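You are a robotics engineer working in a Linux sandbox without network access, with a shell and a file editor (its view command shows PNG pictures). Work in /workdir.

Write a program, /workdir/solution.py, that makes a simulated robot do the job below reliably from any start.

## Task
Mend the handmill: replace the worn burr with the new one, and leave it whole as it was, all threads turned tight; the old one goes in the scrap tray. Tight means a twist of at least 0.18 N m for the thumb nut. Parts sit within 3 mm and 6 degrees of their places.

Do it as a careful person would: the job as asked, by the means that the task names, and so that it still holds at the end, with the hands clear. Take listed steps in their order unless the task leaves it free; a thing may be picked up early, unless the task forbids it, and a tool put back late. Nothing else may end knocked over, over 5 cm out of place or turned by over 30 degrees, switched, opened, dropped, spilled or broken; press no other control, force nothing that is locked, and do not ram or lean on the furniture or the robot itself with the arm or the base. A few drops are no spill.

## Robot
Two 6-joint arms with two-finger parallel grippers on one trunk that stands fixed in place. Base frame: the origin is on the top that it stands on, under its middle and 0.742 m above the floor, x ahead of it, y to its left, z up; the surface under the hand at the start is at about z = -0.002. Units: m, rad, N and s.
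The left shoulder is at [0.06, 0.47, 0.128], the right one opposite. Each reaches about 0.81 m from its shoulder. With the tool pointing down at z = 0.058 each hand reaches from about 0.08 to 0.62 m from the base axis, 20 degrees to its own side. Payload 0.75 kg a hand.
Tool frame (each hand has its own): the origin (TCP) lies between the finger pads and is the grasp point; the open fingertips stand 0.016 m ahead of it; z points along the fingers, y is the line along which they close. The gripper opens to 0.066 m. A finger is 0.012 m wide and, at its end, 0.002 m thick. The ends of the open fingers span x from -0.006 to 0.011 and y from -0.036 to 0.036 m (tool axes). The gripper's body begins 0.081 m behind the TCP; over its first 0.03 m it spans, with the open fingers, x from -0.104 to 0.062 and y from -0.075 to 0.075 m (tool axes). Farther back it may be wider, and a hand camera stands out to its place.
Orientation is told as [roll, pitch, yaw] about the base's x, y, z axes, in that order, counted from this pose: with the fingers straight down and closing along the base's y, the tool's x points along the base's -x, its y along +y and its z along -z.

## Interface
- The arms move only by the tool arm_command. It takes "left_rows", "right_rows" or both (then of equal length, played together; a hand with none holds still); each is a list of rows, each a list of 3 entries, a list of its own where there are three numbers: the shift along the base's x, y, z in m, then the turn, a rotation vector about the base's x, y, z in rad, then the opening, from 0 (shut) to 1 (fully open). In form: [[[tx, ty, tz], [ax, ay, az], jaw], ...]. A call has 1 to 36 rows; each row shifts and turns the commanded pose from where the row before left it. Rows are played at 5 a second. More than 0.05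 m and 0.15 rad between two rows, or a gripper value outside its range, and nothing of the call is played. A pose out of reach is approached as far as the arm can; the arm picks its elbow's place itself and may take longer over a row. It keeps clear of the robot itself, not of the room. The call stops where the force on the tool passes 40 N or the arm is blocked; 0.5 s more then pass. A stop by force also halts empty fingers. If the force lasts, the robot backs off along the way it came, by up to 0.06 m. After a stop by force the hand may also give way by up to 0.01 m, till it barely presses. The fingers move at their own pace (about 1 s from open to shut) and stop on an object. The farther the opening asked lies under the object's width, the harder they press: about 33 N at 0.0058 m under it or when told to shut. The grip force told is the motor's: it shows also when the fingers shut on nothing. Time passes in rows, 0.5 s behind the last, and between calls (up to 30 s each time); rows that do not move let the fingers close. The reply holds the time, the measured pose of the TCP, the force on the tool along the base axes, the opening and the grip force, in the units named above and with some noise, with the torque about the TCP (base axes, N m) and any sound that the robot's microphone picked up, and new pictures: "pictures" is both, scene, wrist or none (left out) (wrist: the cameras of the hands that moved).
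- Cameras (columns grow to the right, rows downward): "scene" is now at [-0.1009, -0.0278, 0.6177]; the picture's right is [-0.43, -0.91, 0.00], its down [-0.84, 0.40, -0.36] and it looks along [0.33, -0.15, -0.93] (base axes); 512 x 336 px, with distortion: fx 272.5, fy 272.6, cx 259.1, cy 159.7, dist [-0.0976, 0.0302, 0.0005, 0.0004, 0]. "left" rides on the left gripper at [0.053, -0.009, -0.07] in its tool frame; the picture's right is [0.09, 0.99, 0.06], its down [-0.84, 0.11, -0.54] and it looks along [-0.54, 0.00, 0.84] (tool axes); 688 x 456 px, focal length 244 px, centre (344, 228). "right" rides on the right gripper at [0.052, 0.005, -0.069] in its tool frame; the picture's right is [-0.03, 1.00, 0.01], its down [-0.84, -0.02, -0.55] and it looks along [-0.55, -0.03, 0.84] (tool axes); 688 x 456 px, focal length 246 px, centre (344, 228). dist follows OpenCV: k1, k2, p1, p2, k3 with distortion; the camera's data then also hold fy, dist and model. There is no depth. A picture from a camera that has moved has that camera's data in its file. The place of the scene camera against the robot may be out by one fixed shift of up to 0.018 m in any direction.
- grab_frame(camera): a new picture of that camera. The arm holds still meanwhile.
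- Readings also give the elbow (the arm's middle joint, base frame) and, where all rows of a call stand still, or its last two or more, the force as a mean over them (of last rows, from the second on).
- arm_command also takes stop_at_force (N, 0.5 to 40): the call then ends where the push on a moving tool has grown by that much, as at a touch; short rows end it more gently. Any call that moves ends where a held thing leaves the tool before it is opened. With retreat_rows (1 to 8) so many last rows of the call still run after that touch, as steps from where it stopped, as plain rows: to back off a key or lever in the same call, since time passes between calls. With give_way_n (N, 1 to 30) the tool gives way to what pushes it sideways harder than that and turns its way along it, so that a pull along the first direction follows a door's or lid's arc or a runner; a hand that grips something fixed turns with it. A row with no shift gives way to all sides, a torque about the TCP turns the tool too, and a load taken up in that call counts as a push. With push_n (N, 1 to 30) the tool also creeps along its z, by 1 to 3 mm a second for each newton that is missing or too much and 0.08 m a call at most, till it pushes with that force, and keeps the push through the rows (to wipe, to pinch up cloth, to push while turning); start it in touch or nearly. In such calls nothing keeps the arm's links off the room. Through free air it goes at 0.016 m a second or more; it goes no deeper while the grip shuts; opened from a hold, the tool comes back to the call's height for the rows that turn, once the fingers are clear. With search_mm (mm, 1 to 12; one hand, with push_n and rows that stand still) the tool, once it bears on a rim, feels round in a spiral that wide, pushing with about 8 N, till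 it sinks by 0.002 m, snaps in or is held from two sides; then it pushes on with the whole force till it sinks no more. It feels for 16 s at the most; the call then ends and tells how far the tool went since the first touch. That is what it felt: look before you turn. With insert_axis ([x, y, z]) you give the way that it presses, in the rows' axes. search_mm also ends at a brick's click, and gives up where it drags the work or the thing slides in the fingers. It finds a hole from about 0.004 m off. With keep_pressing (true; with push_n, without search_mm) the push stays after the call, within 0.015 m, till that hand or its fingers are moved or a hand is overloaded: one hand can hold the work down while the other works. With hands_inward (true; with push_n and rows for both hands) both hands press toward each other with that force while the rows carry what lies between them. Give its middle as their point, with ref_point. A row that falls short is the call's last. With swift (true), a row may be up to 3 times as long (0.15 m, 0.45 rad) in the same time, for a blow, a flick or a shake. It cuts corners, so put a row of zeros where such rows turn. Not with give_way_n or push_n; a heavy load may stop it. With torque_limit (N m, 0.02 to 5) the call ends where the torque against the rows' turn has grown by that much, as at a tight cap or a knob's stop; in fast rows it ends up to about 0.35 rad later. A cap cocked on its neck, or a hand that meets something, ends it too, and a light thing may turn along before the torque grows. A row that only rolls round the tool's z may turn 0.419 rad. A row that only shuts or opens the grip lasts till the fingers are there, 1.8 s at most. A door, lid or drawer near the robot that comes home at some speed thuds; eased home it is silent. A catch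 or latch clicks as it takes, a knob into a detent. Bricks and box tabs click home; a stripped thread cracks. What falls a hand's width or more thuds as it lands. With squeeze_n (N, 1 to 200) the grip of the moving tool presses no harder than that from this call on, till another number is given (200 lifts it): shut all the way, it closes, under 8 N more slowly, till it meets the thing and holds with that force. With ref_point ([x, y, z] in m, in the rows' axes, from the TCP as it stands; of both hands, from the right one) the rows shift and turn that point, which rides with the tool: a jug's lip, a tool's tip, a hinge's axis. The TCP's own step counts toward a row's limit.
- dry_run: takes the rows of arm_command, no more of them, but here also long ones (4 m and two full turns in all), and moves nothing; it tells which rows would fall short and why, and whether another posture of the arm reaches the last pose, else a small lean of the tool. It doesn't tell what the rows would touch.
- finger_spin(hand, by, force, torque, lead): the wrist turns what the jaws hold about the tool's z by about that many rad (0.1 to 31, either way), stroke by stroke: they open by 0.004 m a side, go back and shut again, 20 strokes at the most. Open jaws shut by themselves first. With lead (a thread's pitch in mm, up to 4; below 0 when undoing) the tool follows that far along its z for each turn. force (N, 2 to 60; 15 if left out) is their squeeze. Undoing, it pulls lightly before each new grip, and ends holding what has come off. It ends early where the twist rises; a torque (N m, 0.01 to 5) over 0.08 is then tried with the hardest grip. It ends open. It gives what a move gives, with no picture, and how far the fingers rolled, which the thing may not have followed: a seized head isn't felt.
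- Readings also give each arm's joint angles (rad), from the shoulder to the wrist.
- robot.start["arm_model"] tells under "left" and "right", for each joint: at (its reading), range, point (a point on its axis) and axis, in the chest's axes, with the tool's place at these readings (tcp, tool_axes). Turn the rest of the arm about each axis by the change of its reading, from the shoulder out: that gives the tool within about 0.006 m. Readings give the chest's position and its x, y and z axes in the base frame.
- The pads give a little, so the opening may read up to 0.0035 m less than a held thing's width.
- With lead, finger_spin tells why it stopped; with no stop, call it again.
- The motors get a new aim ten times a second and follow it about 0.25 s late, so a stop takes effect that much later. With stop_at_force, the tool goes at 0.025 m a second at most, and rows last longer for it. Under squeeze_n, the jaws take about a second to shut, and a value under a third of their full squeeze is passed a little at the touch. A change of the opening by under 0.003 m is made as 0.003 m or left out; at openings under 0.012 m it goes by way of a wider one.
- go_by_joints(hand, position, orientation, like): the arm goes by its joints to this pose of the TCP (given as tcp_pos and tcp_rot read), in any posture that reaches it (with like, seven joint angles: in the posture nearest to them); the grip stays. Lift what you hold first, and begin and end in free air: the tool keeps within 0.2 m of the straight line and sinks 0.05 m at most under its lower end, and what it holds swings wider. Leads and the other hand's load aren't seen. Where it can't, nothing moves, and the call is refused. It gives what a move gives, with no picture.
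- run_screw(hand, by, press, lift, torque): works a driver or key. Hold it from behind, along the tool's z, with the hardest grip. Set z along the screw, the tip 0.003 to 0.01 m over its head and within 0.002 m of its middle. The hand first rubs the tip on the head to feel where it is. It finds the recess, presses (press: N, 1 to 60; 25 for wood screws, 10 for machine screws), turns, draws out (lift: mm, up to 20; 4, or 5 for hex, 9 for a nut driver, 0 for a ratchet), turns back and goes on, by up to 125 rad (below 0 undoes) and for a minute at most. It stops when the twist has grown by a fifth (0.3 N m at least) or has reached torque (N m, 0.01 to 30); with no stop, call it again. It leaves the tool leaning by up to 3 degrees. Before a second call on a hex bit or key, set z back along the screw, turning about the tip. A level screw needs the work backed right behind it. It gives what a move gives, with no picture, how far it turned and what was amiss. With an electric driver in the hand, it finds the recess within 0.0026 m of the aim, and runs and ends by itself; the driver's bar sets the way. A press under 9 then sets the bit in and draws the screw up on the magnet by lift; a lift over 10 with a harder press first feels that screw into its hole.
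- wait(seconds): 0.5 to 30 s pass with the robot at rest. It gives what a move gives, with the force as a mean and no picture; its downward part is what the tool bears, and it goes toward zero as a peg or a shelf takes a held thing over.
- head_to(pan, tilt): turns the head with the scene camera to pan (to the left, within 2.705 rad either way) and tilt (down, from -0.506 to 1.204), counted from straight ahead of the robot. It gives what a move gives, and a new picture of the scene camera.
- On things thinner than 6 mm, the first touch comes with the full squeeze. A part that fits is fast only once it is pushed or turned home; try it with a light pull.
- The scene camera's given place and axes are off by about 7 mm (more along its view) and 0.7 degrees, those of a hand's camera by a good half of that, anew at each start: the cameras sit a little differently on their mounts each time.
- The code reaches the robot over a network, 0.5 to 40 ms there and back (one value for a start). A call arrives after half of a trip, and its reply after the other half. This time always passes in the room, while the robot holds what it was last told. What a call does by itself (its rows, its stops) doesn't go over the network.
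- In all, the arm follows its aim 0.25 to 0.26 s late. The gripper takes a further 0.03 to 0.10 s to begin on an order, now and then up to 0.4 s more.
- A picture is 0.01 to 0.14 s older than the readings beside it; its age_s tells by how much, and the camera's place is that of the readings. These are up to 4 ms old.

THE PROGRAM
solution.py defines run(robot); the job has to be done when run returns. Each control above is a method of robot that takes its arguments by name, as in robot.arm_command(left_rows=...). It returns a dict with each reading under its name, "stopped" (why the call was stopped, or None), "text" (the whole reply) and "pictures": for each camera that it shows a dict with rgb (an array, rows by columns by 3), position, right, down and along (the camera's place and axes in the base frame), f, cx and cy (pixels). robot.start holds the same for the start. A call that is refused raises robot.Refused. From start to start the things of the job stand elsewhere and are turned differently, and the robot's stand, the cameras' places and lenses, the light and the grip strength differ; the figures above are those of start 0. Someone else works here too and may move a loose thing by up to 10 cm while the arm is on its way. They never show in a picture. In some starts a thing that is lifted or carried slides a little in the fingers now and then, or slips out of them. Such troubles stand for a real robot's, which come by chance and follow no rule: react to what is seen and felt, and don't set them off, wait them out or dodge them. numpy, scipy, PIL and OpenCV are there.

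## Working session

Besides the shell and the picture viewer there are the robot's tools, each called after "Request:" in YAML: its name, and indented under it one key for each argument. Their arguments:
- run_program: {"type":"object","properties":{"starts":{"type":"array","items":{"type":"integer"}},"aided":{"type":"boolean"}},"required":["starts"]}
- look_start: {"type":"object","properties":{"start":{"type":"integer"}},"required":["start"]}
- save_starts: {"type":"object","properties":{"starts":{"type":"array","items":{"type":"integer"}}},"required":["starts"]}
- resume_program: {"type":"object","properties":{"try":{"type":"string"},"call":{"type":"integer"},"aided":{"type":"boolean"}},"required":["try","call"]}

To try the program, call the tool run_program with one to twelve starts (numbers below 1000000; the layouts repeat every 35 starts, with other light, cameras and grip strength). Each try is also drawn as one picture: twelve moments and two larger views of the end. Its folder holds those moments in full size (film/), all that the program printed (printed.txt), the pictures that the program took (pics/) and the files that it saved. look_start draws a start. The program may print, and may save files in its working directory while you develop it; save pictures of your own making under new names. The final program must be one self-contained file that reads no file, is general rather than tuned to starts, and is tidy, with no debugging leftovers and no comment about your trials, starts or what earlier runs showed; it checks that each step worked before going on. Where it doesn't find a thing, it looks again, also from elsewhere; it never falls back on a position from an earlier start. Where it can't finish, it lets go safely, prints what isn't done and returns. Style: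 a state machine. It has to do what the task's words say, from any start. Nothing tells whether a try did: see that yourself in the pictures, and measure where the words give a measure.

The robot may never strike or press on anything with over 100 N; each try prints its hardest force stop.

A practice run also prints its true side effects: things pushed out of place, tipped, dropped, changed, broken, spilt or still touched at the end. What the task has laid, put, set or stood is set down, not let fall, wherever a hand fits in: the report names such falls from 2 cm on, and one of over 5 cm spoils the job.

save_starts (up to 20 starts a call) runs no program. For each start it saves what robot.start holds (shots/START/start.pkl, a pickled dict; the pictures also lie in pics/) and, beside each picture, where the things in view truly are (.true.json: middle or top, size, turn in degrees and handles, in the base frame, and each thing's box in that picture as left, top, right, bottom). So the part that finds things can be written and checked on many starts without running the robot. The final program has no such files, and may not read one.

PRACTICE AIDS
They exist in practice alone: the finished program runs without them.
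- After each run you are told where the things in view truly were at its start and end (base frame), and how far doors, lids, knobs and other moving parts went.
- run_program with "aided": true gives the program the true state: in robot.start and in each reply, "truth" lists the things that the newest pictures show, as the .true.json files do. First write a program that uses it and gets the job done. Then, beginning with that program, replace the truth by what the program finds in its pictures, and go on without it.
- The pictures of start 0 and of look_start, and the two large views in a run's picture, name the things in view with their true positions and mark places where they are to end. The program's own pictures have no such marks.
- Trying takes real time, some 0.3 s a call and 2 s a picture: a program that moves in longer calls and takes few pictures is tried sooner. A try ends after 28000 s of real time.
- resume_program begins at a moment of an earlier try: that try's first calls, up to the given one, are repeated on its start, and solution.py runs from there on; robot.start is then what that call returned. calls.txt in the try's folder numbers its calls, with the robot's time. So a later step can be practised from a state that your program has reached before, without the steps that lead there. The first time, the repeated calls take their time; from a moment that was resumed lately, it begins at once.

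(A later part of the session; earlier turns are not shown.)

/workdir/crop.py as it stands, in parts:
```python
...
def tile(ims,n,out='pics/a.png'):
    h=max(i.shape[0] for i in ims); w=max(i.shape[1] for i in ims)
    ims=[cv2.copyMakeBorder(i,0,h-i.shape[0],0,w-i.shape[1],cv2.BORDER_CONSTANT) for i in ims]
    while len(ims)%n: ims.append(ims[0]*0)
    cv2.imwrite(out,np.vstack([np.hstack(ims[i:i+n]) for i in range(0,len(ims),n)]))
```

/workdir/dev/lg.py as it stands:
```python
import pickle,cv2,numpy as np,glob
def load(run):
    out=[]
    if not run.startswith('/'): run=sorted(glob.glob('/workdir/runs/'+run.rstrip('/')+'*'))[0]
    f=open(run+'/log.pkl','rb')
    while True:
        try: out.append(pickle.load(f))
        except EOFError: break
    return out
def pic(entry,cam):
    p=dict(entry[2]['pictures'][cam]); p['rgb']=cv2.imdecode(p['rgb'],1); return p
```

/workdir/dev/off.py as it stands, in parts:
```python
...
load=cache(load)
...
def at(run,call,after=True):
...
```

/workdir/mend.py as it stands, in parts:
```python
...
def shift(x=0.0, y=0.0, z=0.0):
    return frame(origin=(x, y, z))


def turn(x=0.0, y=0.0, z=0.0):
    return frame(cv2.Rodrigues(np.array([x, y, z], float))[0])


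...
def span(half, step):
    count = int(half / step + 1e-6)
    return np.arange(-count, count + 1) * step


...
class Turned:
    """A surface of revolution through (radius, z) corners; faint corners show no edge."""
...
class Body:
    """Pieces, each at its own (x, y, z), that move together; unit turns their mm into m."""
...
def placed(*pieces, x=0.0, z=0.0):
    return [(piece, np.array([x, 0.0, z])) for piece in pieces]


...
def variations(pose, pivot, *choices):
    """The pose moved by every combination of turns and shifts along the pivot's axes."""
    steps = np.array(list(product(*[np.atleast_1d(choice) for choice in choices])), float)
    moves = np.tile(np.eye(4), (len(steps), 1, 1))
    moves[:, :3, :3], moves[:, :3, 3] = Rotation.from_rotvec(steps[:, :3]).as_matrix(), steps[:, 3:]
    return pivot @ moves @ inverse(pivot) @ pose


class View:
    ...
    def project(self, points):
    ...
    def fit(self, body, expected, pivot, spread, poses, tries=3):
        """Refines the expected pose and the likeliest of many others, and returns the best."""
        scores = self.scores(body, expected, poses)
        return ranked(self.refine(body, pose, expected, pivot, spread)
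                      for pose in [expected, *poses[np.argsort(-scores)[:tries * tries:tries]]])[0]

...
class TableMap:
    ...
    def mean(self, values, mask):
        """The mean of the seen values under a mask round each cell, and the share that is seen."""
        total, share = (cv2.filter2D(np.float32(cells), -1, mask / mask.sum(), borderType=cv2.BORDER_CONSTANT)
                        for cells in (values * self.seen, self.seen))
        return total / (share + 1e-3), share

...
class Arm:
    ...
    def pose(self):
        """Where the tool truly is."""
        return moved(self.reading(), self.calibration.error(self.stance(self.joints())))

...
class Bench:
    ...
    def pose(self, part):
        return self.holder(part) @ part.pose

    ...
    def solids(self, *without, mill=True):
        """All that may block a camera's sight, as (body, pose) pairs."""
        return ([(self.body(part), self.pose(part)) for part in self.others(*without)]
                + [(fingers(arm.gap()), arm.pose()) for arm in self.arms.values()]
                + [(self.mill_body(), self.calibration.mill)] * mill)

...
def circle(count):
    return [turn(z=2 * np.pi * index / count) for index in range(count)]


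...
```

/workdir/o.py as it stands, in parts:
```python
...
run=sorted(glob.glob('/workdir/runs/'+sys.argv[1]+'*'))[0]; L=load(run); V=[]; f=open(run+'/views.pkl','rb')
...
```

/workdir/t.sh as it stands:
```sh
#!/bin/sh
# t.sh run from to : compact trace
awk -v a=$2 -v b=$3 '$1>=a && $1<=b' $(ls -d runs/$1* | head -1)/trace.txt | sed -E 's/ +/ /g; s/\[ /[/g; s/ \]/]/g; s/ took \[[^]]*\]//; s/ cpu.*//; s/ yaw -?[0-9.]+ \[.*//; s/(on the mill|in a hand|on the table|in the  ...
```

```bash
cd /workdir; ./t.sh 032_start29 0 9999 | sed -E 's/ d \[[^]]*\]//' | grep -v ' push \| settle \| screw \| mill ' | awk '/DROP|left the tool/{c=26} c-->0' | cut -c1-170 | head -120
```

```text
104 DROP ('thumb nut', False) 0.20906406934899202
105 RECOVER thumb nut clock 259.6
107 SEEK thumb nut clock 262.9
115 face left 0.127 0.184
117 cand thumb nut [(0.64, array([128.4, 190.1, -9.9]), 0)] None
117 cand thumb nut [(0.57, array([128.2, 189.6, 10.7]), 175), (0.56, array([128.3, 189.6, 10.6]), 175)] None
117 APPROACH thumb nut clock 284.2
121 thumb nut q0.51 [129.8 189.4 -14.2] r[0.3 -0. 5.7] 
121 TAKE thumb nut clock 293.3
124 thumb nut q0.42 [129.8 189.4 -14.2] r[0.3 -0. 5.7] 
124 RECOVER thumb nut clock 296.4
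126 APPROACH thumb nut clock 299.3
131 thumb nut q0.52 [129.7 189.3 -14.2] r[0.3 -0.2 5.6] 
131 TAKE thumb nut clock 304.4
134 thumb nut q0.41 [129.7 189.3 -14.2] r[0.3 -0.2 5.6] 
134 RECOVER thumb nut clock 307.4
136 APPROACH thumb nut clock 310.3
141 thumb nut q0.51 [129.9 189.2 -14.4] r[0.2 -0.2 5.6] 
141 TAKE thumb nut clock 315.4
144 thumb nut q0.51 [127.2 189.8 -10.1] r[-0.1 -0.6 5.5] 
151 shut 0.0281 32.9
151 LIFT thumb nut clock 325.5
155 thumb nut q0.54 [0.6 0. 20.8] r[179.7 1.8 149.7] ERR [-1.8 0.2 -3.7] yaw 6 tilt 1/180
155 PARK thumb nut clock 329.9
161 thumb nut q0.53 [0.9 -0. 20.8] r[-179.5 -0.1 149.6] ERR [-2.4 -0.3 -3.3] yaw 7 tilt 1/179
168 RELEASE thumb nut clock 359.2
300 DROP ('worn burr', False) 0.03138045124938807
301 RECOVER worn burr clock 564.8
303 SEEK worn burr clock 567.5
306 APPROACH worn burr clock 571.6
310 worn burr q0.73 [-0.3 -0.5 -0.] r[0.1 0.3 0.9] ERR [-0.6 0.2 -0.7] yaw 1 tilt 0/0
310 TAKE worn burr clock 578.5
313 worn burr q0.66 [-0.1 -0.4 -0.1] r[-0.1 0.1 0.1] ERR [-0.4 0.1 -0.8] yaw 1 tilt 0/0
315 shut 0.0544 33.0
315 LIFT worn burr clock 584.2
319 worn burr q0.68 [9.1 -0. 18.1] r[-179.7 38.1 0.4] ERR [-0.3 0.4 0.3] yaw 0 tilt 1/0
319 SCRAP worn burr clock 591.7
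319 face right 0.244 -0.352
323 tray [256. -352. 11.5] r[0. 0. -59.6]
327 worn burr q0.70 [9.2 -0.1 18.1] r[-178.9 38.3 1.2] ERR [4.1 1.7 -0.9] yaw -0 tilt 0/1
335 RELEASE worn burr clock 622.4
338 CHECK worn burr clock 626.2
339 worn burr q0.74 [256.1 -351.8 -3.3] r[0.6 0.6 61.1] ERR [4.4 1.5 -0.9] yaw 1 tilt 1/0
339 face right 0.256 -0.352
342 tray [252. -352. 11.5] r[0. 0. -59.6]
342 CHOOSE worn burr clock 634.6
342 APPROACH new burr clock 634.6
342 RECOVER new burr clock 634.6
344 APPROACH new burr clock 639.2
344 RECOVER new burr clock 639.2
346 APPROACH new burr clock 641.9
346 RECOVER new burr clock 641.9
```

```bash
cd /workdir && cat o.py; grep -h "cand" runs/032_*/trace.txt | grep -v "new burr" | sed -E 's/array//g; s/ +/ /g' | cut -c1-150 | grep -v '\[\] None' | head -120
```

```text
import sys; sys.path.insert(0,'/workdir/dev')
from lg import *; from crop import tile
# usage: o.py run cols size idx:tag ...   (outline overlays; tag '-' prefix = no dots)
run=sorted(glob.glob('/workdir/runs/'+sys.argv[1]+'*'))[0]; L=load(run); V=[]; f=open(run+'/views.pkl','rb')
while True:
    try: V.append(pickle.load(f))
    except EOFError: break
S=int(sys.argv[3]); ims=[]
for a in sys.argv[4:]:
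    i,tag=a.split(':'); i=int(i); v=[x for x in V if x[0]==i and tag.lstrip('-') in x[1]][-1]; px=v[3]
    j=i
    while not L[j][2].get('pictures'): j-=1
    im=pic(L[j],list(L[j][2]['pictures'])[0])['rgb'][:,:,::-1]; c=(px.max(0)+px.min(0))/2; h=(px.max(0)-px.min(0)).max()*0.7; k=S/2/h
    M=np.array([[-k,0,S/2+k*c[0]],[0,-k,S/2+k*c[1]]]); im=cv2.warpAffine((255*(im/255)**0.8).astype(np.uint8),M,(S,S),flags=cv2.INTER_CUBIC)
    for p in (px@M[:,:2].T+M[:,2]) if tag[0]!='-' else []: cv2.circle(im,tuple(np.rint(p*8).astype(int)),10,(255,255,0),-1,cv2.LINE_AA,3)
    cv2.putText(im,f'{a} {v[2]:.2f}',(3,14),0,0.5,(0,255,255)); ims.append(im)
tile(ims,int(sys.argv[2]),'/workdir/pics/a.png')
139 cand crank [] ([0.345, 0.195, 0.019], 0)
139 cand crank [] ([0.345, 0.195, 0.019], 0)
142 cand crank [(0.85, ([321. , 160.6, -5.7]), 0), (0.47, ([444.7, 303.9, -4.7]), 0)] ([0.345, 0.195, 0.019], 0)
142 cand crank [(0.51, ([309.1, 172.9, 5.8]), 74), (0.49, ([316.6, 164. , 3.5]), 87)] ([0.345, 0.195, 0.019], 0)
117 cand thumb nut [(0.64, ([128.4, 190.1, -9.9]), 0)] None
117 cand thumb nut [(0.57, ([128.2, 189.6, 10.7]), 175), (0.56, ([128.3, 189.6, 10.6]), 175)] None
143 cand crank [] ([0.045, 0.197, 0.02], 0)
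143 cand crank [] ([0.045, 0.197, 0.02], 0)
146 cand crank [(0.82, ([ 42. , 232. , -3.6]), 1), (0.82, ([ 42. , 232. , -3.5]), 1)] ([0.045, 0.197, 0.02], 0)
146 cand crank [(0.37, ([ 48.2, 209.3, 6.7]), 83)] ([0.045, 0.197, 0.02], 0)
299 cand worn burr [(0.85, ([ 110.7, -146.4, -3.5]), 0), (0.85, ([ 110.7, -146.4, -3.6]), 0)] ([0.111, -0.144, 0.005], 0)
299 cand worn burr [] ([0.111, -0.144, 0.005], 0)
374 cand runner [(0.77, ([ 214.5, -424.1, -2.6]), 0)] ([0.214, -0.42, 0.039], 0)
374 cand runner [] ([0.214, -0.42, 0.039], 0)
398 cand runner [(0.74, ([ 214.5, -424. , -3.1]), 0), (0.37, ([ 89.6, -317. , -3.2]), 0)] ([0.214, -0.421, 0.039], 0)
398 cand runner [] ([0.214, -0.421, 0.039], 0)
463 cand hopper [(0.38, ([287.3, 436.2, -4.2]), 0)] ([0.168, 0.344, 0.037], 83)
463 cand hopper [] ([0.168, 0.344, 0.037], 83)
465 cand hopper [] ([0.168, 0.344, 0.037], 83)
465 cand hopper [] ([0.168, 0.344, 0.037], 83)
467 cand hopper [] ([0.168, 0.344, 0.037], 83)
467 cand hopper [(0.41, ([279.4, 107.9, 26.3]), 82), (0.4, ([279.6, 107.9, 26. ]), 82)] ([0.168, 0.344, 0.037], 83)
470 cand hopper [] ([0.168, 0.344, 0.037], 83)
470 cand hopper [] ([0.168, 0.344, 0.037], 83)
474 cand hopper [] ([0.168, 0.344, 0.037], 83)
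474 cand hopper [] ([0.168, 0.344, 0.037], 83)
476 cand hopper [(0.46, ([-11.8, 15.1, -1.1]), 0), (0.42, ([167.7, 78.1, -3.1]), 0)] ([0.168, 0.344, 0.037], 83)
476 cand hopper [] ([0.168, 0.344, 0.037], 83)
478 cand hopper [] ([0.168, 0.344, 0.037], 83)
478 cand hopper [] ([0.168, 0.344, 0.037], 83)
481 cand hopper [] ([0.168, 0.344, 0.037], 83)
481 cand hopper [] ([0.168, 0.344, 0.037], 83)
485 cand hopper [] ([0.168, 0.344, 0.037], 83)
485 cand hopper [] ([0.168, 0.344, 0.037], 83)
497 cand hopper [(0.41, ([287.3, 436.3, -4. ]), 0)] ([0.168, 0.344, 0.037], 83)
497 cand hopper [] ([0.168, 0.344, 0.037], 83)
499 cand hopper [] ([0.168, 0.344, 0.037], 83)
499 cand hopper [] ([0.168, 0.344, 0.037], 83)
501 cand hopper [] ([0.168, 0.344, 0.037], 83)
501 cand hopper [(0.41, ([278.4, 117.2, 25.7]), 82), (0.38, ([278.3, 115.3, 26.5]), 83)] ([0.168, 0.344, 0.037], 83)
504 cand hopper [] ([0.168, 0.344, 0.037], 83)
504 cand hopper [] ([0.168, 0.344, 0.037], 83)
508 cand hopper [] ([0.168, 0.344, 0.037], 83)
508 cand hopper [] ([0.168, 0.344, 0.037], 83)
510 cand hopper [(0.5, ([-10.6, 16.7, -0.1]), 0), (0.42, ([167.5, 77.8, -3.4]), 0)] ([0.168, 0.344, 0.037], 83)
510 cand hopper [] ([0.168, 0.344, 0.037], 83)
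512 cand hopper [] ([0.168, 0.344, 0.037], 83)
512 cand hopper [] ([0.168, 0.344, 0.037], 83)
515 cand hopper [] ([0.168, 0.344, 0.037], 83)
515 cand hopper [] ([0.168, 0.344, 0.037], 83)
519 cand hopper [] ([0.168, 0.344, 0.037], 83)
519 cand hopper [] ([0.168, 0.344, 0.037], 83)
531 cand hopper [(0.43, ([287.6, 435.9, -4.1]), 0)] ([0.168, 0.344, 0.037], 83)
531 cand hopper [] ([0.168, 0.344, 0.037], 83)
533 cand hopper [] ([0.168, 0.344, 0.037], 83)
533 cand hopper [] ([0.168, 0.344, 0.037], 83)
535 cand hopper [] ([0.168, 0.344, 0.037], 83)
535 cand hopper [(0.37, ([279.8, 108.1, 25.1]), 82), (0.36, ([279.6, 108.1, 25.3]), 82)] ([0.168, 0.344, 0.037], 83)
538 cand hopper [] ([0.168, 0.344, 0.037], 83)
538 cand hopper [] ([0.168, 0.344, 0.037], 83)
542 cand hopper [] ([0.168, 0.344, 0.037], 83)
542 cand hopper [] ([0.168, 0.344, 0.037], 83)
544 cand hopper [(0.48, ([-10.8, 16.8, 0. ]), 0), (0.43, ([167.7, 78.3, -3.1]), 0)] ([0.168, 0.344, 0.037], 83)
544 cand hopper [] ([0.168, 0.344, 0.037], 83)
546 cand hopper [] ([0.168, 0.344, 0.037], 83)
546 cand hopper [] ([0.168, 0.344, 0.037], 83)
549 cand hopper [] ([0.168, 0.344, 0.037], 83)
549 cand hopper [] ([0.168, 0.344, 0.037], 83)
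553 cand hopper [] ([0.168, 0.344, 0.037], 83)
553 cand hopper [] ([0.168, 0.344, 0.037], 83)
565 cand hopper [(0.41, ([287.2, 436. , -4.2]), 0)] ([0.168, 0.344, 0.037], 83)
565 cand hopper [] ([0.168, 0.344, 0.037], 83)
567 cand hopper [] ([0.168, 0.344, 0.037], 83)
567 cand hopper [] ([0.168, 0.344, 0.037], 83)
569 cand hopper [] ([0.168, 0.344, 0.037], 83)
569 cand hopper [(0.42, ([279.8, 107.6, 25.8]), 82), (0.41, ([279.8, 107.7, 25.8]), 82)] ([0.168, 0.344, 0.037], 83)
572 cand hopper [] ([0.168, 0.344, 0.037], 83)
572 cand hopper [] ([0.168, 0.344, 0.037], 83)
576 cand hopper [] ([0.168, 0.344, 0.037], 83)
576 cand hopper [] ([0.168, 0.344, 0.037], 83)
578 cand hopper [(0.51, ([-11.8, 15.7, -1.4]), 0), (0.42, ([167.6, 79.1, -3. ]), 0)] ([0.168, 0.344, 0.037], 83)
578 cand hopper [] ([0.168, 0.344, 0.037], 83)
135 cand thumb nut [(0.62, ([325.4, 194.9, -11.7]), 0)] ([0.326, 0.192, 0.003], 180)
135 cand thumb nut [(0.77, ([329.5, 193.8, 0. ]), 172), (0.7, ([327.9, 194.6, 3.6]), 175)] ([0.326, 0.192, 0.003], 180)
166 cand thumb nut [(0.71, ([ 56.3, 198.3, -8.8]), 0)] None
166 cand thumb nut [(0.58, ([ 55.8, 197.4, 10.1]), 175), (0.57, ([ 55.9, 197.8, 10.7]), 175)] None
230 cand crank [(0.87, ([201.4, 322.8, -7.3]), 0), (0.35, ([241.5, 386.2, -10.4]), 0)] ([0.219, 0.355, 0.018], 0)
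230 cand crank [(0.48, ([197.7, 324. , -0.1]), 93), (0.42, ([193.3, 330.7, 4.1]), 79)] ([0.219, 0.355, 0.018], 0)
246 cand crank [(0.81, ([198.2, 319.6, -6.7]), 0), (0.44, ([192.7, 322.2, -6.3]), 1)] ([0.217, 0.351, 0.018], 0)
246 cand crank [(0.44, ([198.8, 318. , 3.7]), 74), (0.43, ([186.5, 323.9, 1. ]), 75)] ([0.217, 0.351, 0.018], 0)
262 cand crank [(0.84, ([197. , 319.2, -6.9]), 0), (0.36, ([206.7, 338.6, -10. ]), 0)] ([0.214, 0.352, 0.018], 0)
262 cand crank [(0.47, ([198.4, 342.1, -0.1]), 75), (0.46, ([198.7, 348.5, 4.8]), 77)] ([0.214, 0.352, 0.018], 0)
278 cand crank [(0.82, ([197.1, 319.5, -6.7]), 0), (0.82, ([197. , 319.5, -6.7]), 0)] ([0.212, 0.353, 0.018], 0)
278 cand crank [(0.47, ([197.1, 342.6, -0. ]), 74), (0.44, ([221.5, 423.1, 4.2]), 75)] ([0.212, 0.353, 0.018], 0)
365 cand runner [] ([0.34, -0.13, 0.014], 103)
365 cand runner [(0.62, ([ 374.8, -115.9, 20. ]), 103), (0.6, ([ 374.8, -115.9, 20. ]), 103)] ([0.34, -0.13, 0.014], 103)
112 cand thumb nut [(0.63, ([201.1, 203.7, -15.4]), 0), (0.43, ([199.2, 209.9, -13.5]), 0)] None
112 cand thumb nut [(0.69, ([200.9, 202.7, 3.6]), 174), (0.68, ([200.7, 202.8, 3.8]), 174)] None
144 cand thumb nut [] ([0.043, 0.308, 0.005], 90)
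144 cand thumb nut [(0.54, ([ 35.6, 304.8, 5. ]), 89), (0.54, ([ 43.2, 304. , -5.8]), 91)] ([0.043, 0.308, 0.005], 90)
176 cand thumb nut [] ([0.151, 0.212, 0.004], 90)
176 cand thumb nut [(0.56, ([154.6, 215.2, 1.9]), 90), (0.55, ([154.7, 215.1, 1.7]), 90)] ([0.151, 0.212, 0.004], 90)
208 cand thumb nut [(0.75, ([ 62.7, 127.6, -14.2]), 0)] ([0.068, 0.125, -0.002], 0)
208 cand thumb nut [(0.5, ([ 62. , 115.6, -7.9]), 84), (0.47, ([ 63.2, 114.2, -10.2]), 84)] ([0.068, 0.125, -0.002], 0)
267 cand crank [] ([0.11, -0.038, 0.008], 90)
267 cand crank [(0.84, ([124.7, 4.5, 8.9]), 90), (0.84, ([124.6, 4.5, 8.9]), 90)] ([0.11, -0.038, 0.008], 90)
298 cand crank [] ([0.285, -0.182, 0.006], 77)
298 cand crank [(0.59, ([ 245.5, -196.2, -2.5]), 76), (0.58, ([ 245.6, -196. , -3.1]), 75)] ([0.285, -0.182, 0.006], 77)
331 cand crank [(0.8, ([ 113.2, -117.9, -11.6]), 0), (0.8, ([ 113.2, -117.8, -11.6]), 0)] ([0.145, -0.145, 0.012], 0)
331 cand crank [(0.42, ([ 148.8, -158.8, -5.7]), 67), (0.39, ([ 164.6, -180.6, 3.9]), 78)] ([0.145, -0.145, 0.012], 0)
599 cand hopper [] ([0.218, 0.485, 0.031], 180)
599 cand hopper [] ([0.218, 0.485, 0.031], 180)
602 cand hopper [(0.48, ([145.4, 94.3, -11.5]), 1)] ([0.218, 0.485, 0.031], 180)
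602 cand hopper [] ([0.218, 0.485, 0.031], 180)
607 cand hopper [] ([0.218, 0.485, 0.031], 180)
607 cand hopper [] ([0.218, 0.485, 0.031], 180)
611 cand hopper [] ([0.218, 0.485, 0.031], 180)
611 cand hopper [] ([0.218, 0.485, 0.031], 180)
613 cand hopper [] ([0.218, 0.485, 0.031], 180)
613 cand hopper [] ([0.218, 0.485, 0.031], 180)
```

```bash
cd /workdir && python3 - <<'EOF'
import subprocess,cv2,numpy as np
rows=[]
for a in (['032_start29','5','240','117:-cand','121:-thumb','124:-thumb','124:thumb','155:-thumb'],['031_start14','5','240','106:-cand','110:-thumb','114:-thumb','114:thumb','119:-thumb'],['032_start31','5','240','112:-cand','144:-cand','144:cand','176:-cand','208:-cand']):
    subprocess.run(['python3','o.py',*a]); rows.append(cv2.imread('pics/a.png'))
cv2.imwrite('pics/a.png',np.vstack(rows))
EOF
```

```text
(no output)
```

View /workdir/pics/a.png

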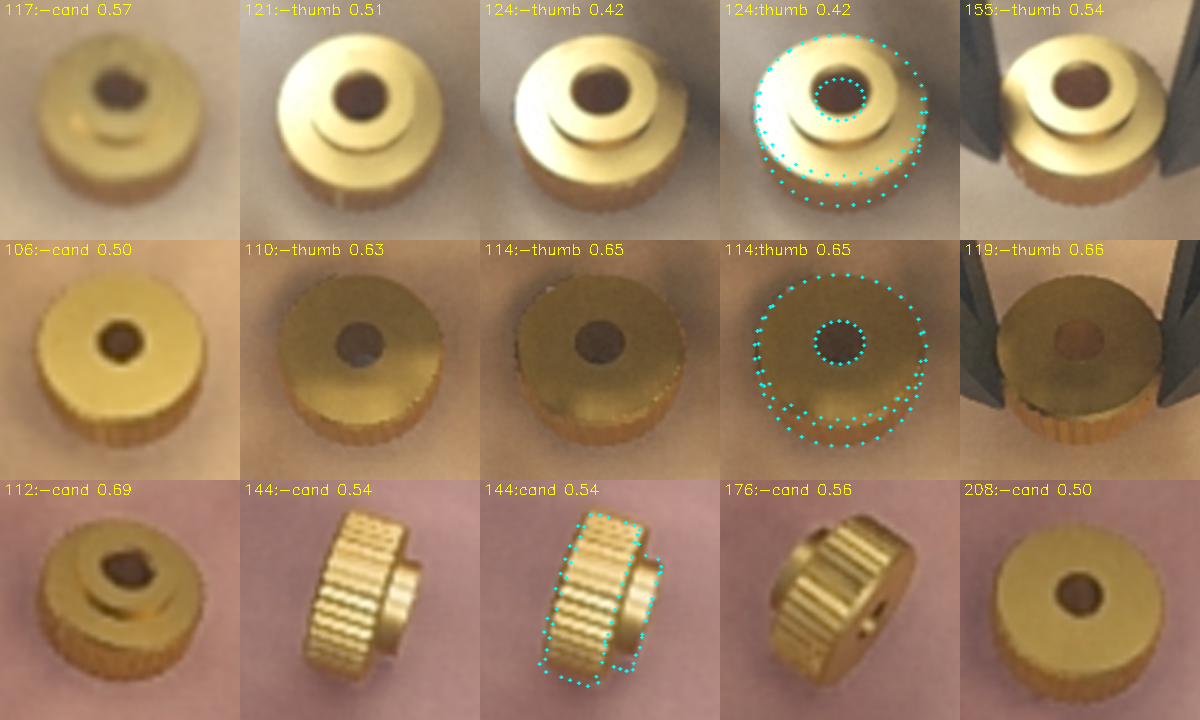

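```bash
cd /workdir && export OMP_NUM_THREADS=1 OPENBLAS_NUM_THREADS=1; grep -h " thumb nut .* q0" runs/032_start3[01]/trace.txt | grep -v "on the mill" | sed -E 's/ d \[[^]]*\]//; s/ +/ /g' | awk '$1>110' | cut -c1-140; cat > /tmp/n.py <<'EOF'
import sys; sys.path.insert(0,'/workdir/dev')
from off import *
cases=[]
for run,calls,flip in (('032_start29',(121,124,155),1),('032_start30',(139,142),0),('032_start31',(116,119,148,151,180),0)):
    for c in calls:
        L=load(run)
        while not L[c][2].get('pictures'): c+=1
        job,b,v=at(run,c); v.blockers=b.solids(b.nut); P=b.pose(b.nut)
        if flip: P=P@shift(z=.0185)@turn(x=np.pi)
        cases.append((v,P,b.unit))
def q(rc,h,faint=()):
    pcs=placed(Turned((0,0),(4.1,0),(rc,0),(rc,h),(14.5,h),(14.5,14.3),(13.7,15.5),(4.1,15.5),(0,15.5),faint=faint)); out=[]
    for v,P,u in cases:
        s=span(.004,.001); out.append(v.fit(Body(pcs,u),P,P,[.05]*3+[.005]*3,variations(P,P,0,0,0,s,s,s)).quality)
    return np.array(out)
for rc in (7.4,7.8,8.2,8.6,9,10):
    for h in (3.5,4,4.5,5,5.5): r=q(rc,h); print(rc,h,round(r.mean(),3),end=' | ')
    print()
EOF
python3 /tmp/n.py
```

```text
124 thumb nut in a hand q0.73 [ 1.6 0.2 19.8] r[-179.3 0.8 41.1] ERR [-0. -0.1 -0.6] yaw -9 tilt 1/1
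140 thumb nut on the table q0.55 [325.9 194.7 1.7] r[ 175.6 5.3 -120.5] ERR [ 0.9 1.3 -5.2] yaw -14 tilt 173/180
143 thumb nut on the table q0.57 [325. 195.1 2.3] r[-179.8 8.5 -120.6] ERR [ 0.7 1.8 -4.6] yaw -14 tilt 171/180
148 thumb nut in a hand q0.57 [ 4.7 0.5 16.4] r[-34.5 17.3 114.7] ERR [ 2.9 1.2 -6.1] yaw -14 tilt 168/177
151 thumb nut in a hand q0.33 [ 4.7 0.5 16.4] r[-34.5 17.3 114.7] ERR [-12.9 3.7 -2. ] yaw 12 tilt 89/150
151 thumb nut in a hand q0.33 [ 4.7 0.5 16.4] r[-34.5 17.3 114.7] ERR [-12.9 3.7 -2. ] yaw 12 tilt 89/150
170 thumb nut on the table q0.66 [ 56.8 197.9 -11.5] r[ -0. 0.1 -20. ] 
173 thumb nut on the table q0.56 [ 56.5 197.9 -10.9] r[ -0.2 0.3 -20. ] 
178 thumb nut in a hand q0.61 [ 2.4 0.3 20.4] r[179.8 -0.4 180. ] ERR [-0.5 0.6 -3.1] yaw -15 tilt 0/180
183 thumb nut in a hand q0.58 [ 2.2 0.2 20.8] r[ 179.9 -0.5 -179.9] ERR [-0.4 -0.3 -3.5] yaw -14 tilt 1/179
196 thumb nut on the table q0.62 [167.9 159.4 -12.3] r[ 0. 0.4 -120.1] ERR [-1. 0.2 -4.2] yaw 15 tilt 0/180
116 thumb nut on the table q0.58 [201.5 202.1 3.4] r[176.5 -1.6 142.9] 
119 thumb nut on the table q0.54 [201.5 201.8 3.2] r[175.9 -2.1 143. ] 
126 thumb nut in a hand q0.42 [-4.8 0.1 10.8] r[-38.2 19.5 -67.6] ERR [ 1.4 -1.8 -0.1] yaw -14 tilt 176/179
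126 thumb nut in a hand q0.42 [-4.8 0.1 10.8] r[-38.2 19.5 -67.6] ERR [ 1.4 -1.8 -0.1] yaw -14 tilt 176/179
131 thumb nut in a hand q0.46 [-3.7 0.3 8.5] r[-38.3 19.3 -67.8] ERR [1.3 0.1 2.1] yaw 0 tilt 91/95
148 thumb nut on the table q0.49 [ 37.8 304.1 3.5] r[ 86.3 -0. 168.9] ERR [0.7 0.5 1.6] yaw -1 tilt 86/90
152 thumb nut on the table q0.46 [ 37.9 304.4 2. ] r[ 87.2 -0. 169. ] ERR [0.8 0.8 0.1] yaw -1 tilt 87/90
158 thumb nut in a hand q0.52 [-4.2 1.6 10.7] r[-54.2 -2.2 -92. ] ERR [3.2 0.7 2.7] yaw -1 tilt 83/90
163 thumb nut in a hand q0.46 [-4.4 1.6 10.9] r[-56. -2.2 -92. ] ERR [-0.5 1.4 3.2] yaw 2 tilt 89/98
180 thumb nut on the table q0.63 [154.8 214.6 1.5] r[ 90.9 -0. -89.7] ERR [ 0.7 -0.3 0. ] yaw 0 tilt 91/90
184 thumb nut on the table q0.65 [154.6 215.1 2.3] r[ 91. -0. -89.7] ERR [0.6 0.1 0.9] yaw 0 tilt 91/90
189 thumb nut in a hand q0.56 [12.4 -0.3 19.5] r[-132.6 -0.2 89.6] ERR [ 1. -0. -1.5] yaw 0 tilt 90/90
195 thumb nut in a hand q0.61 [12.7 -0.3 19. ] r[-132.1 -0.2 89.5] ERR [1.5 0. 0.3] yaw 15 tilt 1/1
212 thumb nut on the table q0.66 [ 63.3 128.8 -12.4] r[-0. -0.2 -5.7] ERR [-0.3 0.9 -0.3] yaw 9 tilt 0/0
215 thumb nut on the table q0.77 [ 63.1 129.1 -11.6] r[ 0.1 -0. -5.7] ERR [-0.4 1.2 0.5] yaw 9 tilt 0/0
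220 thumb nut in a hand q0.72 [ 2.4 -0.2 17.7] r[ 179.8 0. -150.4] ERR [ 0.3 0.3 -0.3] yaw 11 tilt 0/0
225 thumb nut in a hand q0.72 [ 2.4 -0.2 17.9] r[ 179.6 -0.5 -150.4] ERR [1.2 0.4 0.4] yaw 11 tilt 0/0
235 thumb nut on the table q0.74 [ 40.5 295.6 -11.4] r[ 0. -0.1 20.3] ERR [1. 0.7 0.7] yaw 11 tilt 0/0
7.4 3.5 0.536 | 7.4 4 0.556 | 7.4 4.5 0.566 | 7.4 5 0.524 | 7.4 5.5 0.502 | 
7.8 3.5 0.543 | 7.8 4 0.566 | 7.8 4.5 0.555 | 7.8 5 0.527 | 7.8 5.5 0.515 | 
8.2 3.5 0.553 | 8.2 4 0.57 | 8.2 4.5 0.566 | 8.2 5 0.553 | 8.2 5.5 0.531 | 
8.6 3.5 0.574 | 8.6 4 0.584 | 8.6 4.5 0.585 | 8.6 5 0.568 | 8.6 5.5 0.543 | 
9 3.5 0.597 | 9 4 0.591 | 9 4.5 0.573 | 9 5 0.547 | 9 5.5 0.53 | 
10 3.5 0.57 | 10 4 0.563 | 10 4.5 0.549 | 10 5 0.531 | 10 5.5 0.521 | 
```

```bash
cd /workdir && for r in runs/032_*; do echo == $r; grep -B4 "left the tool" $r/trace.txt | sed -E 's/ d \[[^]]*\]//; s/ +/ /g; s/; the commanded.*//; s/ cpu.*//' | grep -v " mill \| settle " | cut -c1-130; done
```

```text
== runs/032_start27
== runs/032_start29
== runs/032_start3
220 shut 0.0204 32.0
220 LIFT runner clock 446.6
221 ! ['stopped in row 11 (right hand): the held thing left the tool
--
270 shut 0.0511 31.8
270 LIFT worn burr clock 531.8
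271 ! ['stopped in row 10 (right hand): the held thing left the tool
== runs/032_start30
239 push [ 0. -4.9 -1.4 0.5 -0.8 2.4] F [-2.9 1.3 15.9] h 1.5
240 push [ 0.9 1.7 0.4 -0.3 0.1 0.1] F [-0.6 -0.2 3.9] h 1.5
241 shut 0.0122 33.6
241 LIFT crank clock 490.1
242 ! ['stopped in row 8 (left hand): the held thing left the tool
--
255 push [ 4.3 1.6 0.8 -0.7 0.2 1.9] F [-3.6 1.7 16.7] h 1.7
256 push [ 0. -0. 0. 0. 0.1 0.1] F [-1.7 -0.3 5.7] h 1.7
257 shut 0.0122 32.7
257 LIFT crank clock 513.0
258 ! ['stopped in row 7 (left hand): the held thing left the tool
--
271 push [-0.3 -2.6 -2.5 0.5 0. 1.8] F [-1.8 2. 16.9] h 1.6
272 push [ 0. -0. 0. 0. 0. 0.1] F [-1.4 -1. 5.9] h 1.6
273 shut 0.0122 32.9
273 LIFT crank clock 536.1
274 ! ['stopped in row 8 (left hand): the held thing left the tool
--
355 runner in a hand q0.70 [25.4 0. 51.2] r[179.5 26.7 -1.1] ERR [ 0.2 1.1 -0.6] yaw 1 tilt 1/1
355 PARK runner clock 661.2
359 ! ['heard: thud, thud', 'stopped in row 5 (right hand): the held thing left the tool
--
424 TAKE runner clock 767.2
427 runner on the table q0.58 [ 384.9 -109.4 20.3] r[102.6 -1.6 -70.9] ERR [-0.9 -0.9 -0.9] yaw 12 tilt 103/103
429 ! ['stopped in row 2 (right hand): the held thing left the tool
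== runs/032_start31
281 push [-15.9 2. -3.4 -0.4 -4.5 -3.6] F [-0.4 -0.4 -3.3] h 61.1
283 crank in a hand q0.76 [-19.3 79.8 23.5] r[-94.4 -0. -90. ] ERR [ 0.7 -1.9 1. ] yaw 0 tilt 90/90
283 PARK crank clock 581.3
286 ! ['heard: thud, thud', 'stopped in row 24 (right hand): the held thing left the tool
== runs/032_start32
238 runner on the table q0.56 [269.3 11.2 25.5] r[103.1 0.2 163.2] ERR [ 0.2 0.1 -1.4] yaw 13 tilt 103/103
241 shut 0.0204 33.3
241 LIFT runner clock 480.3
242 ! ['stopped in row 4 (left hand): the held thing left the tool
--
281 runner on the table q0.58 [269.4 10.6 25.6] r[103.1 -1.3 161.8] ERR [ 1. -0.8 -1.3] yaw 12 tilt 103/103
284 shut 0.0204 33.3
284 LIFT runner clock 554.7
285 ! ['stopped in row 4 (left hand): the held thing left the tool
== runs/032_start33
== runs/032_start34
```

```bash
cd /workdir && f() { ./t.sh $1 $2 $3 | sed -E 's/ d \[[^]]*\]//' | grep -v ' mill '; echo; }; f 032_start3 214 236; f 032_start3 266 274; f 032_start30 234 243; grep -n "RECOVER hopper" runs/032_start29/trace.txt; grep -h "shut" runs/03[012]*/trace.txt | awk '{printf "%.4f\n",$3}' | sort | uniq -c | awk '{printf "%s:%s ",$2,$1}'
```

```text
214 runner q0.71 [-0.3 0. -0.2] r[0. 0. 24.7] ERR [-0. -0.7 0.2] yaw 1 tilt 0/0
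214 TAKE runner clock 438.2
215 settle 1 [6.1 -3.8 4.6 -1.7 0.5 -0.2]
217 runner q0.70 [-0. -0.1 0.2] r[0. 0. 24.1] ERR [-0.1 -1. 0.5] yaw -0 tilt 0/0
219 settle 2 [0.4 4. 1.4 0.4 -0.3 -1.]
220 shut 0.0204 32.0
220 LIFT runner clock 446.6
221 ! ['stopped in row 11 (right hand): the held thing left the tool; the commanded pose is now the measured one']
221 RECOVER runner clock 449.4
223 push [5.6 -12.8 0.1 1. 3.1 1.6] F [-0.4 1. -2.8] h 137.3
223 SEEK runner clock 452.6
225 APPROACH runner clock 454.8
229 runner q0.79 [0.5 0.1 -0.5] r[-0. 0. 18.] ERR [0.1 -0.5 -0.2] yaw 1 tilt 0/0
229 TAKE runner clock 459.8
230 settle 1 [-1.1 -2.5 10.4 0.7 -0.4 -1.9]
232 runner q0.79 [0.4 -0.2 0.] r[-0. -0.1 17.6] ERR [-0.1 -0.4 0.3] yaw 0 tilt 0/0
235 settle 3 [1.7 1. -1.4 -0.7 0.5 0.2]
236 shut 0.0211 32.1
236 LIFT runner clock 468.6

267 worn burr q0.65 [-0.1 -0. -0.1] r[0. -0.1 -2.3] ERR [-0.1 0.1 0.6] yaw 0 tilt 0/0
269 settle 2 [-3.4 0.5 -2.1 0.9 -0. 0.7]
270 shut 0.0511 31.8
270 LIFT worn burr clock 531.8
271 ! ['stopped in row 10 (right hand): the held thing left the tool; the commanded pose is now the measured one']
271 RECOVER worn burr clock 534.6
273 push [5.2 12.7 0. 2.1 3.7 -1.5] F [0.8 5.9 -0.5] h 123.9
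273 SEEK worn burr clock 538.1

234 settle 1 [4.6 5.2 -2.6 -0.3 -0.1 0.3]
236 crank q0.80 [200.5 322.3 -6.2] r[0.1 -0.3 64.] ERR [-0.3 -0.1 0.7] yaw 0 tilt 0/0
237 settle 1 [-4.5 -2.9 4.7 0.4 -0.3 0.8]
238 push [1. -3.2 -1. 0.2 -0.5 0.2] F [0.1 -0.3 2.2] h 1.5
239 push [0. -4.9 -1.4 0.5 -0.8 2.4] F [-2.9 1.3 15.9] h 1.5
240 push [0.9 1.7 0.4 -0.3 0.1 0.1] F [-0.6 -0.2 3.9] h 1.5
241 shut 0.0122 33.6
241 LIFT crank clock 490.1
242 ! ['stopped in row 8 (left hand): the held thing left the tool; the commanded pose is now the measured one']
242 RECOVER crank clock 491.9

151:218 RECOVER hopper clock 437.6 cpu 67 wall 447
0.0000:5 0.0007:1 0.0008:3 0.0009:3 0.0010:4 0.0011:2 0.0012:10 0.0013:2 0.0015:3 0.0016:1 0.0019:2 0.0020:1 0.0022:1 0.0023:1 0.0024:3 0.0025:1 0.0026:2 0.0027:4 0.0029:3 0.0120:4 0.0121:2 0.0122:10 0.0123:8 0.0125:2 0.0126:3 0.0129:6 0.0130:2 0.0132:3 0.0133:3 0.0136:4 0.0138:4 0.0141:1 0.0170:1 0.0178:1 0.0190:1 0.0194:2 0.0197:1 0.0200:1 0.0204:3 0.0207:1 0.0208:1 0.0210:1 0.0211:2 0.0212:2 0.0215:2 0.0216:4 0.0220:2 0.0221:4 0.0222:5 0.0223:2 0.0224:1 0.0227:4 0.0228:3 0.0230:4 0.0231:1 0.0233:1 0.0237:1 0.0238:2 0.0241:1 0.0243:1 0.0245:1 0.0246:1 0.0249:2 0.0260:2 0.0262:1 0.0263:4 0.0264:4 0.0265:22 0.0266:8 0.0267:14 0.0268:7 0.0269:15 0.0270:16 0.0271:8 0.0272:2 0.0273:24 0.0274:13 0.0276:15 0.0277:14 0.0278:6 0.0279:2 0.0280:5 0.0281:22 0.0283:2 0.0284:10 0.0285:2 0.0286:5 0.0287:6 0.0288:17 0.0289:1 0.0290:9 0.0291:14 0.0292:7 0.0293:1 0.0294:1 0.0295:3 0.0297:8 0.0298:2 0.0299:2 0.0300:5 0.0301:2 0.0302:8 0.0303:17 0.0511:1 0.0512:4 0.0515:2 0.0517:4 0.0519:1 0.0522:1 0.0525:5 0.0528:3 0.0532:2 0.0533:1 0.0538:1 0.0542:2 0.0544:2 0.0547:3 0.0548:2 0.0552:1 0.0553:2 0.0554:2 0.0574:2 0.0576:2 0.0580:2 
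```

```bash
cd /workdir && f() { ./t.sh $1 $2 $3 | sed -E 's/ d \[[^]]*\]//; s/array//g' | grep -v ' mill \| settle '; echo; }; n=$(grep "DROP ('thumb" runs/032_start34/trace.txt | cut -d' ' -f1); f 032_start34 $n $((n+26)); f 032_start34 608 630;  f 032_start29 209 224; cat > /tmp/b.py <<'EOF'
import sys; sys.path.insert(0,'/workdir/dev')
from off import *; from crop import tile
ims=[]
for run,c in eval(sys.argv[1]):
    L=load(run)
    while 'scene' not in (L[c][2].get('pictures') or {}): c-=1
    job,b,v=at(run,c); im=cv2.resize(v.rgb[:,:,::-1].astype(np.uint8),None,fx=1.25,fy=1.25)
    for x,y,r,t in b.bystanders: cv2.circle(im,tuple(np.int32(v.project(np.array([x,y,b.level+.01]))*1.25)),1,(0,0,255) if t>.05 else (255,0,0),-1)
    cv2.putText(im,f'{run} {c}',(3,14),0,0.5,(0,255,255)); ims.append(im)
tile(ims,2,'/workdir/pics/a.png')
EOF
python3 /tmp/b.py "[('032_start29',340),('032_start27',140),('032_start30',230),('032_start3',463)]"
```

```text
601 DROP ('thumb nut', True) 0.28475139567005936
602 RECOVER thumb nut clock 1091.5
604 push [-15.6 -34.7 0.7 0.9 -3. -1.8] F [0.1 3.9 -3.2] h 223.7
604 SEEK thumb nut clock 1094.3
612 face left 0.181 0.149
614 cand thumb nut [(0.72, ([187.7, 157.3, -4.3]), 0)] ([0.189, 0.157, 0.006], 0)
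614 cand thumb nut [(0.48, ([198. , 145.2, -0.8]), 85), (0.44, ([196.9, 145.5, 0.8]), 85)] ([0.189, 0.157, 0.006], 0)
614 APPROACH thumb nut clock 1116.8
620 thumb nut q0.75 [187.3 158. -3.2] r[0.4 -0.1 20.] ERR [-0.4 -0.4 -0.8] yaw -3 tilt 0/0
620 TAKE thumb nut clock 1133.4
623 thumb nut q0.74 [187.2 158.1 -2.8] r[0.4 -0. 20.] ERR [-0.5 -0.3 -0.4] yaw -3 tilt 0/0
625 shut 0.0293 33.3
625 LIFT thumb nut clock 1138.9
625 RECOVER thumb nut clock 1138.9
625 LIFT thumb nut clock 1138.9
625 RECOVER thumb nut clock 1138.9
625 LIFT thumb nut clock 1138.9
625 RECOVER thumb nut clock 1138.9
625 LIFT thumb nut clock 1138.9
625 RECOVER thumb nut clock 1138.9
625 LIFT thumb nut clock 1138.9
625 RECOVER thumb nut clock 1138.9
625 LIFT thumb nut clock 1138.9
625 GIVE_UP thumb nut clock 1138.9
625 LIFT thumb nut clock 1138.9
626 FINISH thumb nut clock 1141.0
626 END

612 face left 0.181 0.149
614 cand thumb nut [(0.72, ([187.7, 157.3, -4.3]), 0)] ([0.189, 0.157, 0.006], 0)
614 cand thumb nut [(0.48, ([198. , 145.2, -0.8]), 85), (0.44, ([196.9, 145.5, 0.8]), 85)] ([0.189, 0.157, 0.006], 0)
614 APPROACH thumb nut clock 1116.8
620 thumb nut q0.75 [187.3 158. -3.2] r[0.4 -0.1 20.] ERR [-0.4 -0.4 -0.8] yaw -3 tilt 0/0
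620 TAKE thumb nut clock 1133.4
623 thumb nut q0.74 [187.2 158.1 -2.8] r[0.4 -0. 20.] ERR [-0.5 -0.3 -0.4] yaw -3 tilt 0/0
625 shut 0.0293 33.3
625 LIFT thumb nut clock 1138.9
625 RECOVER thumb nut clock 1138.9
625 LIFT thumb nut clock 1138.9
625 RECOVER thumb nut clock 1138.9
625 LIFT thumb nut clock 1138.9
625 RECOVER thumb nut clock 1138.9
625 LIFT thumb nut clock 1138.9
625 RECOVER thumb nut clock 1138.9
625 LIFT thumb nut clock 1138.9
625 RECOVER thumb nut clock 1138.9
625 LIFT thumb nut clock 1138.9
625 GIVE_UP thumb nut clock 1138.9
625 LIFT thumb nut clock 1138.9
626 FINISH thumb nut clock 1141.0
626 END

212 hopper q0.80 [-0. 0. 0.1] r[0. 0. 0.] ERR [-0. 0. -0.2] yaw 1 tilt 0/0
212 TAKE hopper clock 426.2
215 hopper q0.79 [-0.2 0. 0.] r[0. 0.1 0.] ERR [-0. 0.2 -0.3] yaw 1 tilt 0/0
217 shut 0.0015 33.0
217 LIFT hopper clock 432.2
218 RECOVER hopper clock 437.6
220 push [5.3 5.6 -2.2 0.7 -2.8 -3.9] F [-0.1 -1.2 -3.3] h 206.6
220 SEEK hopper clock 440.9
222 APPROACH hopper clock 443.1
```

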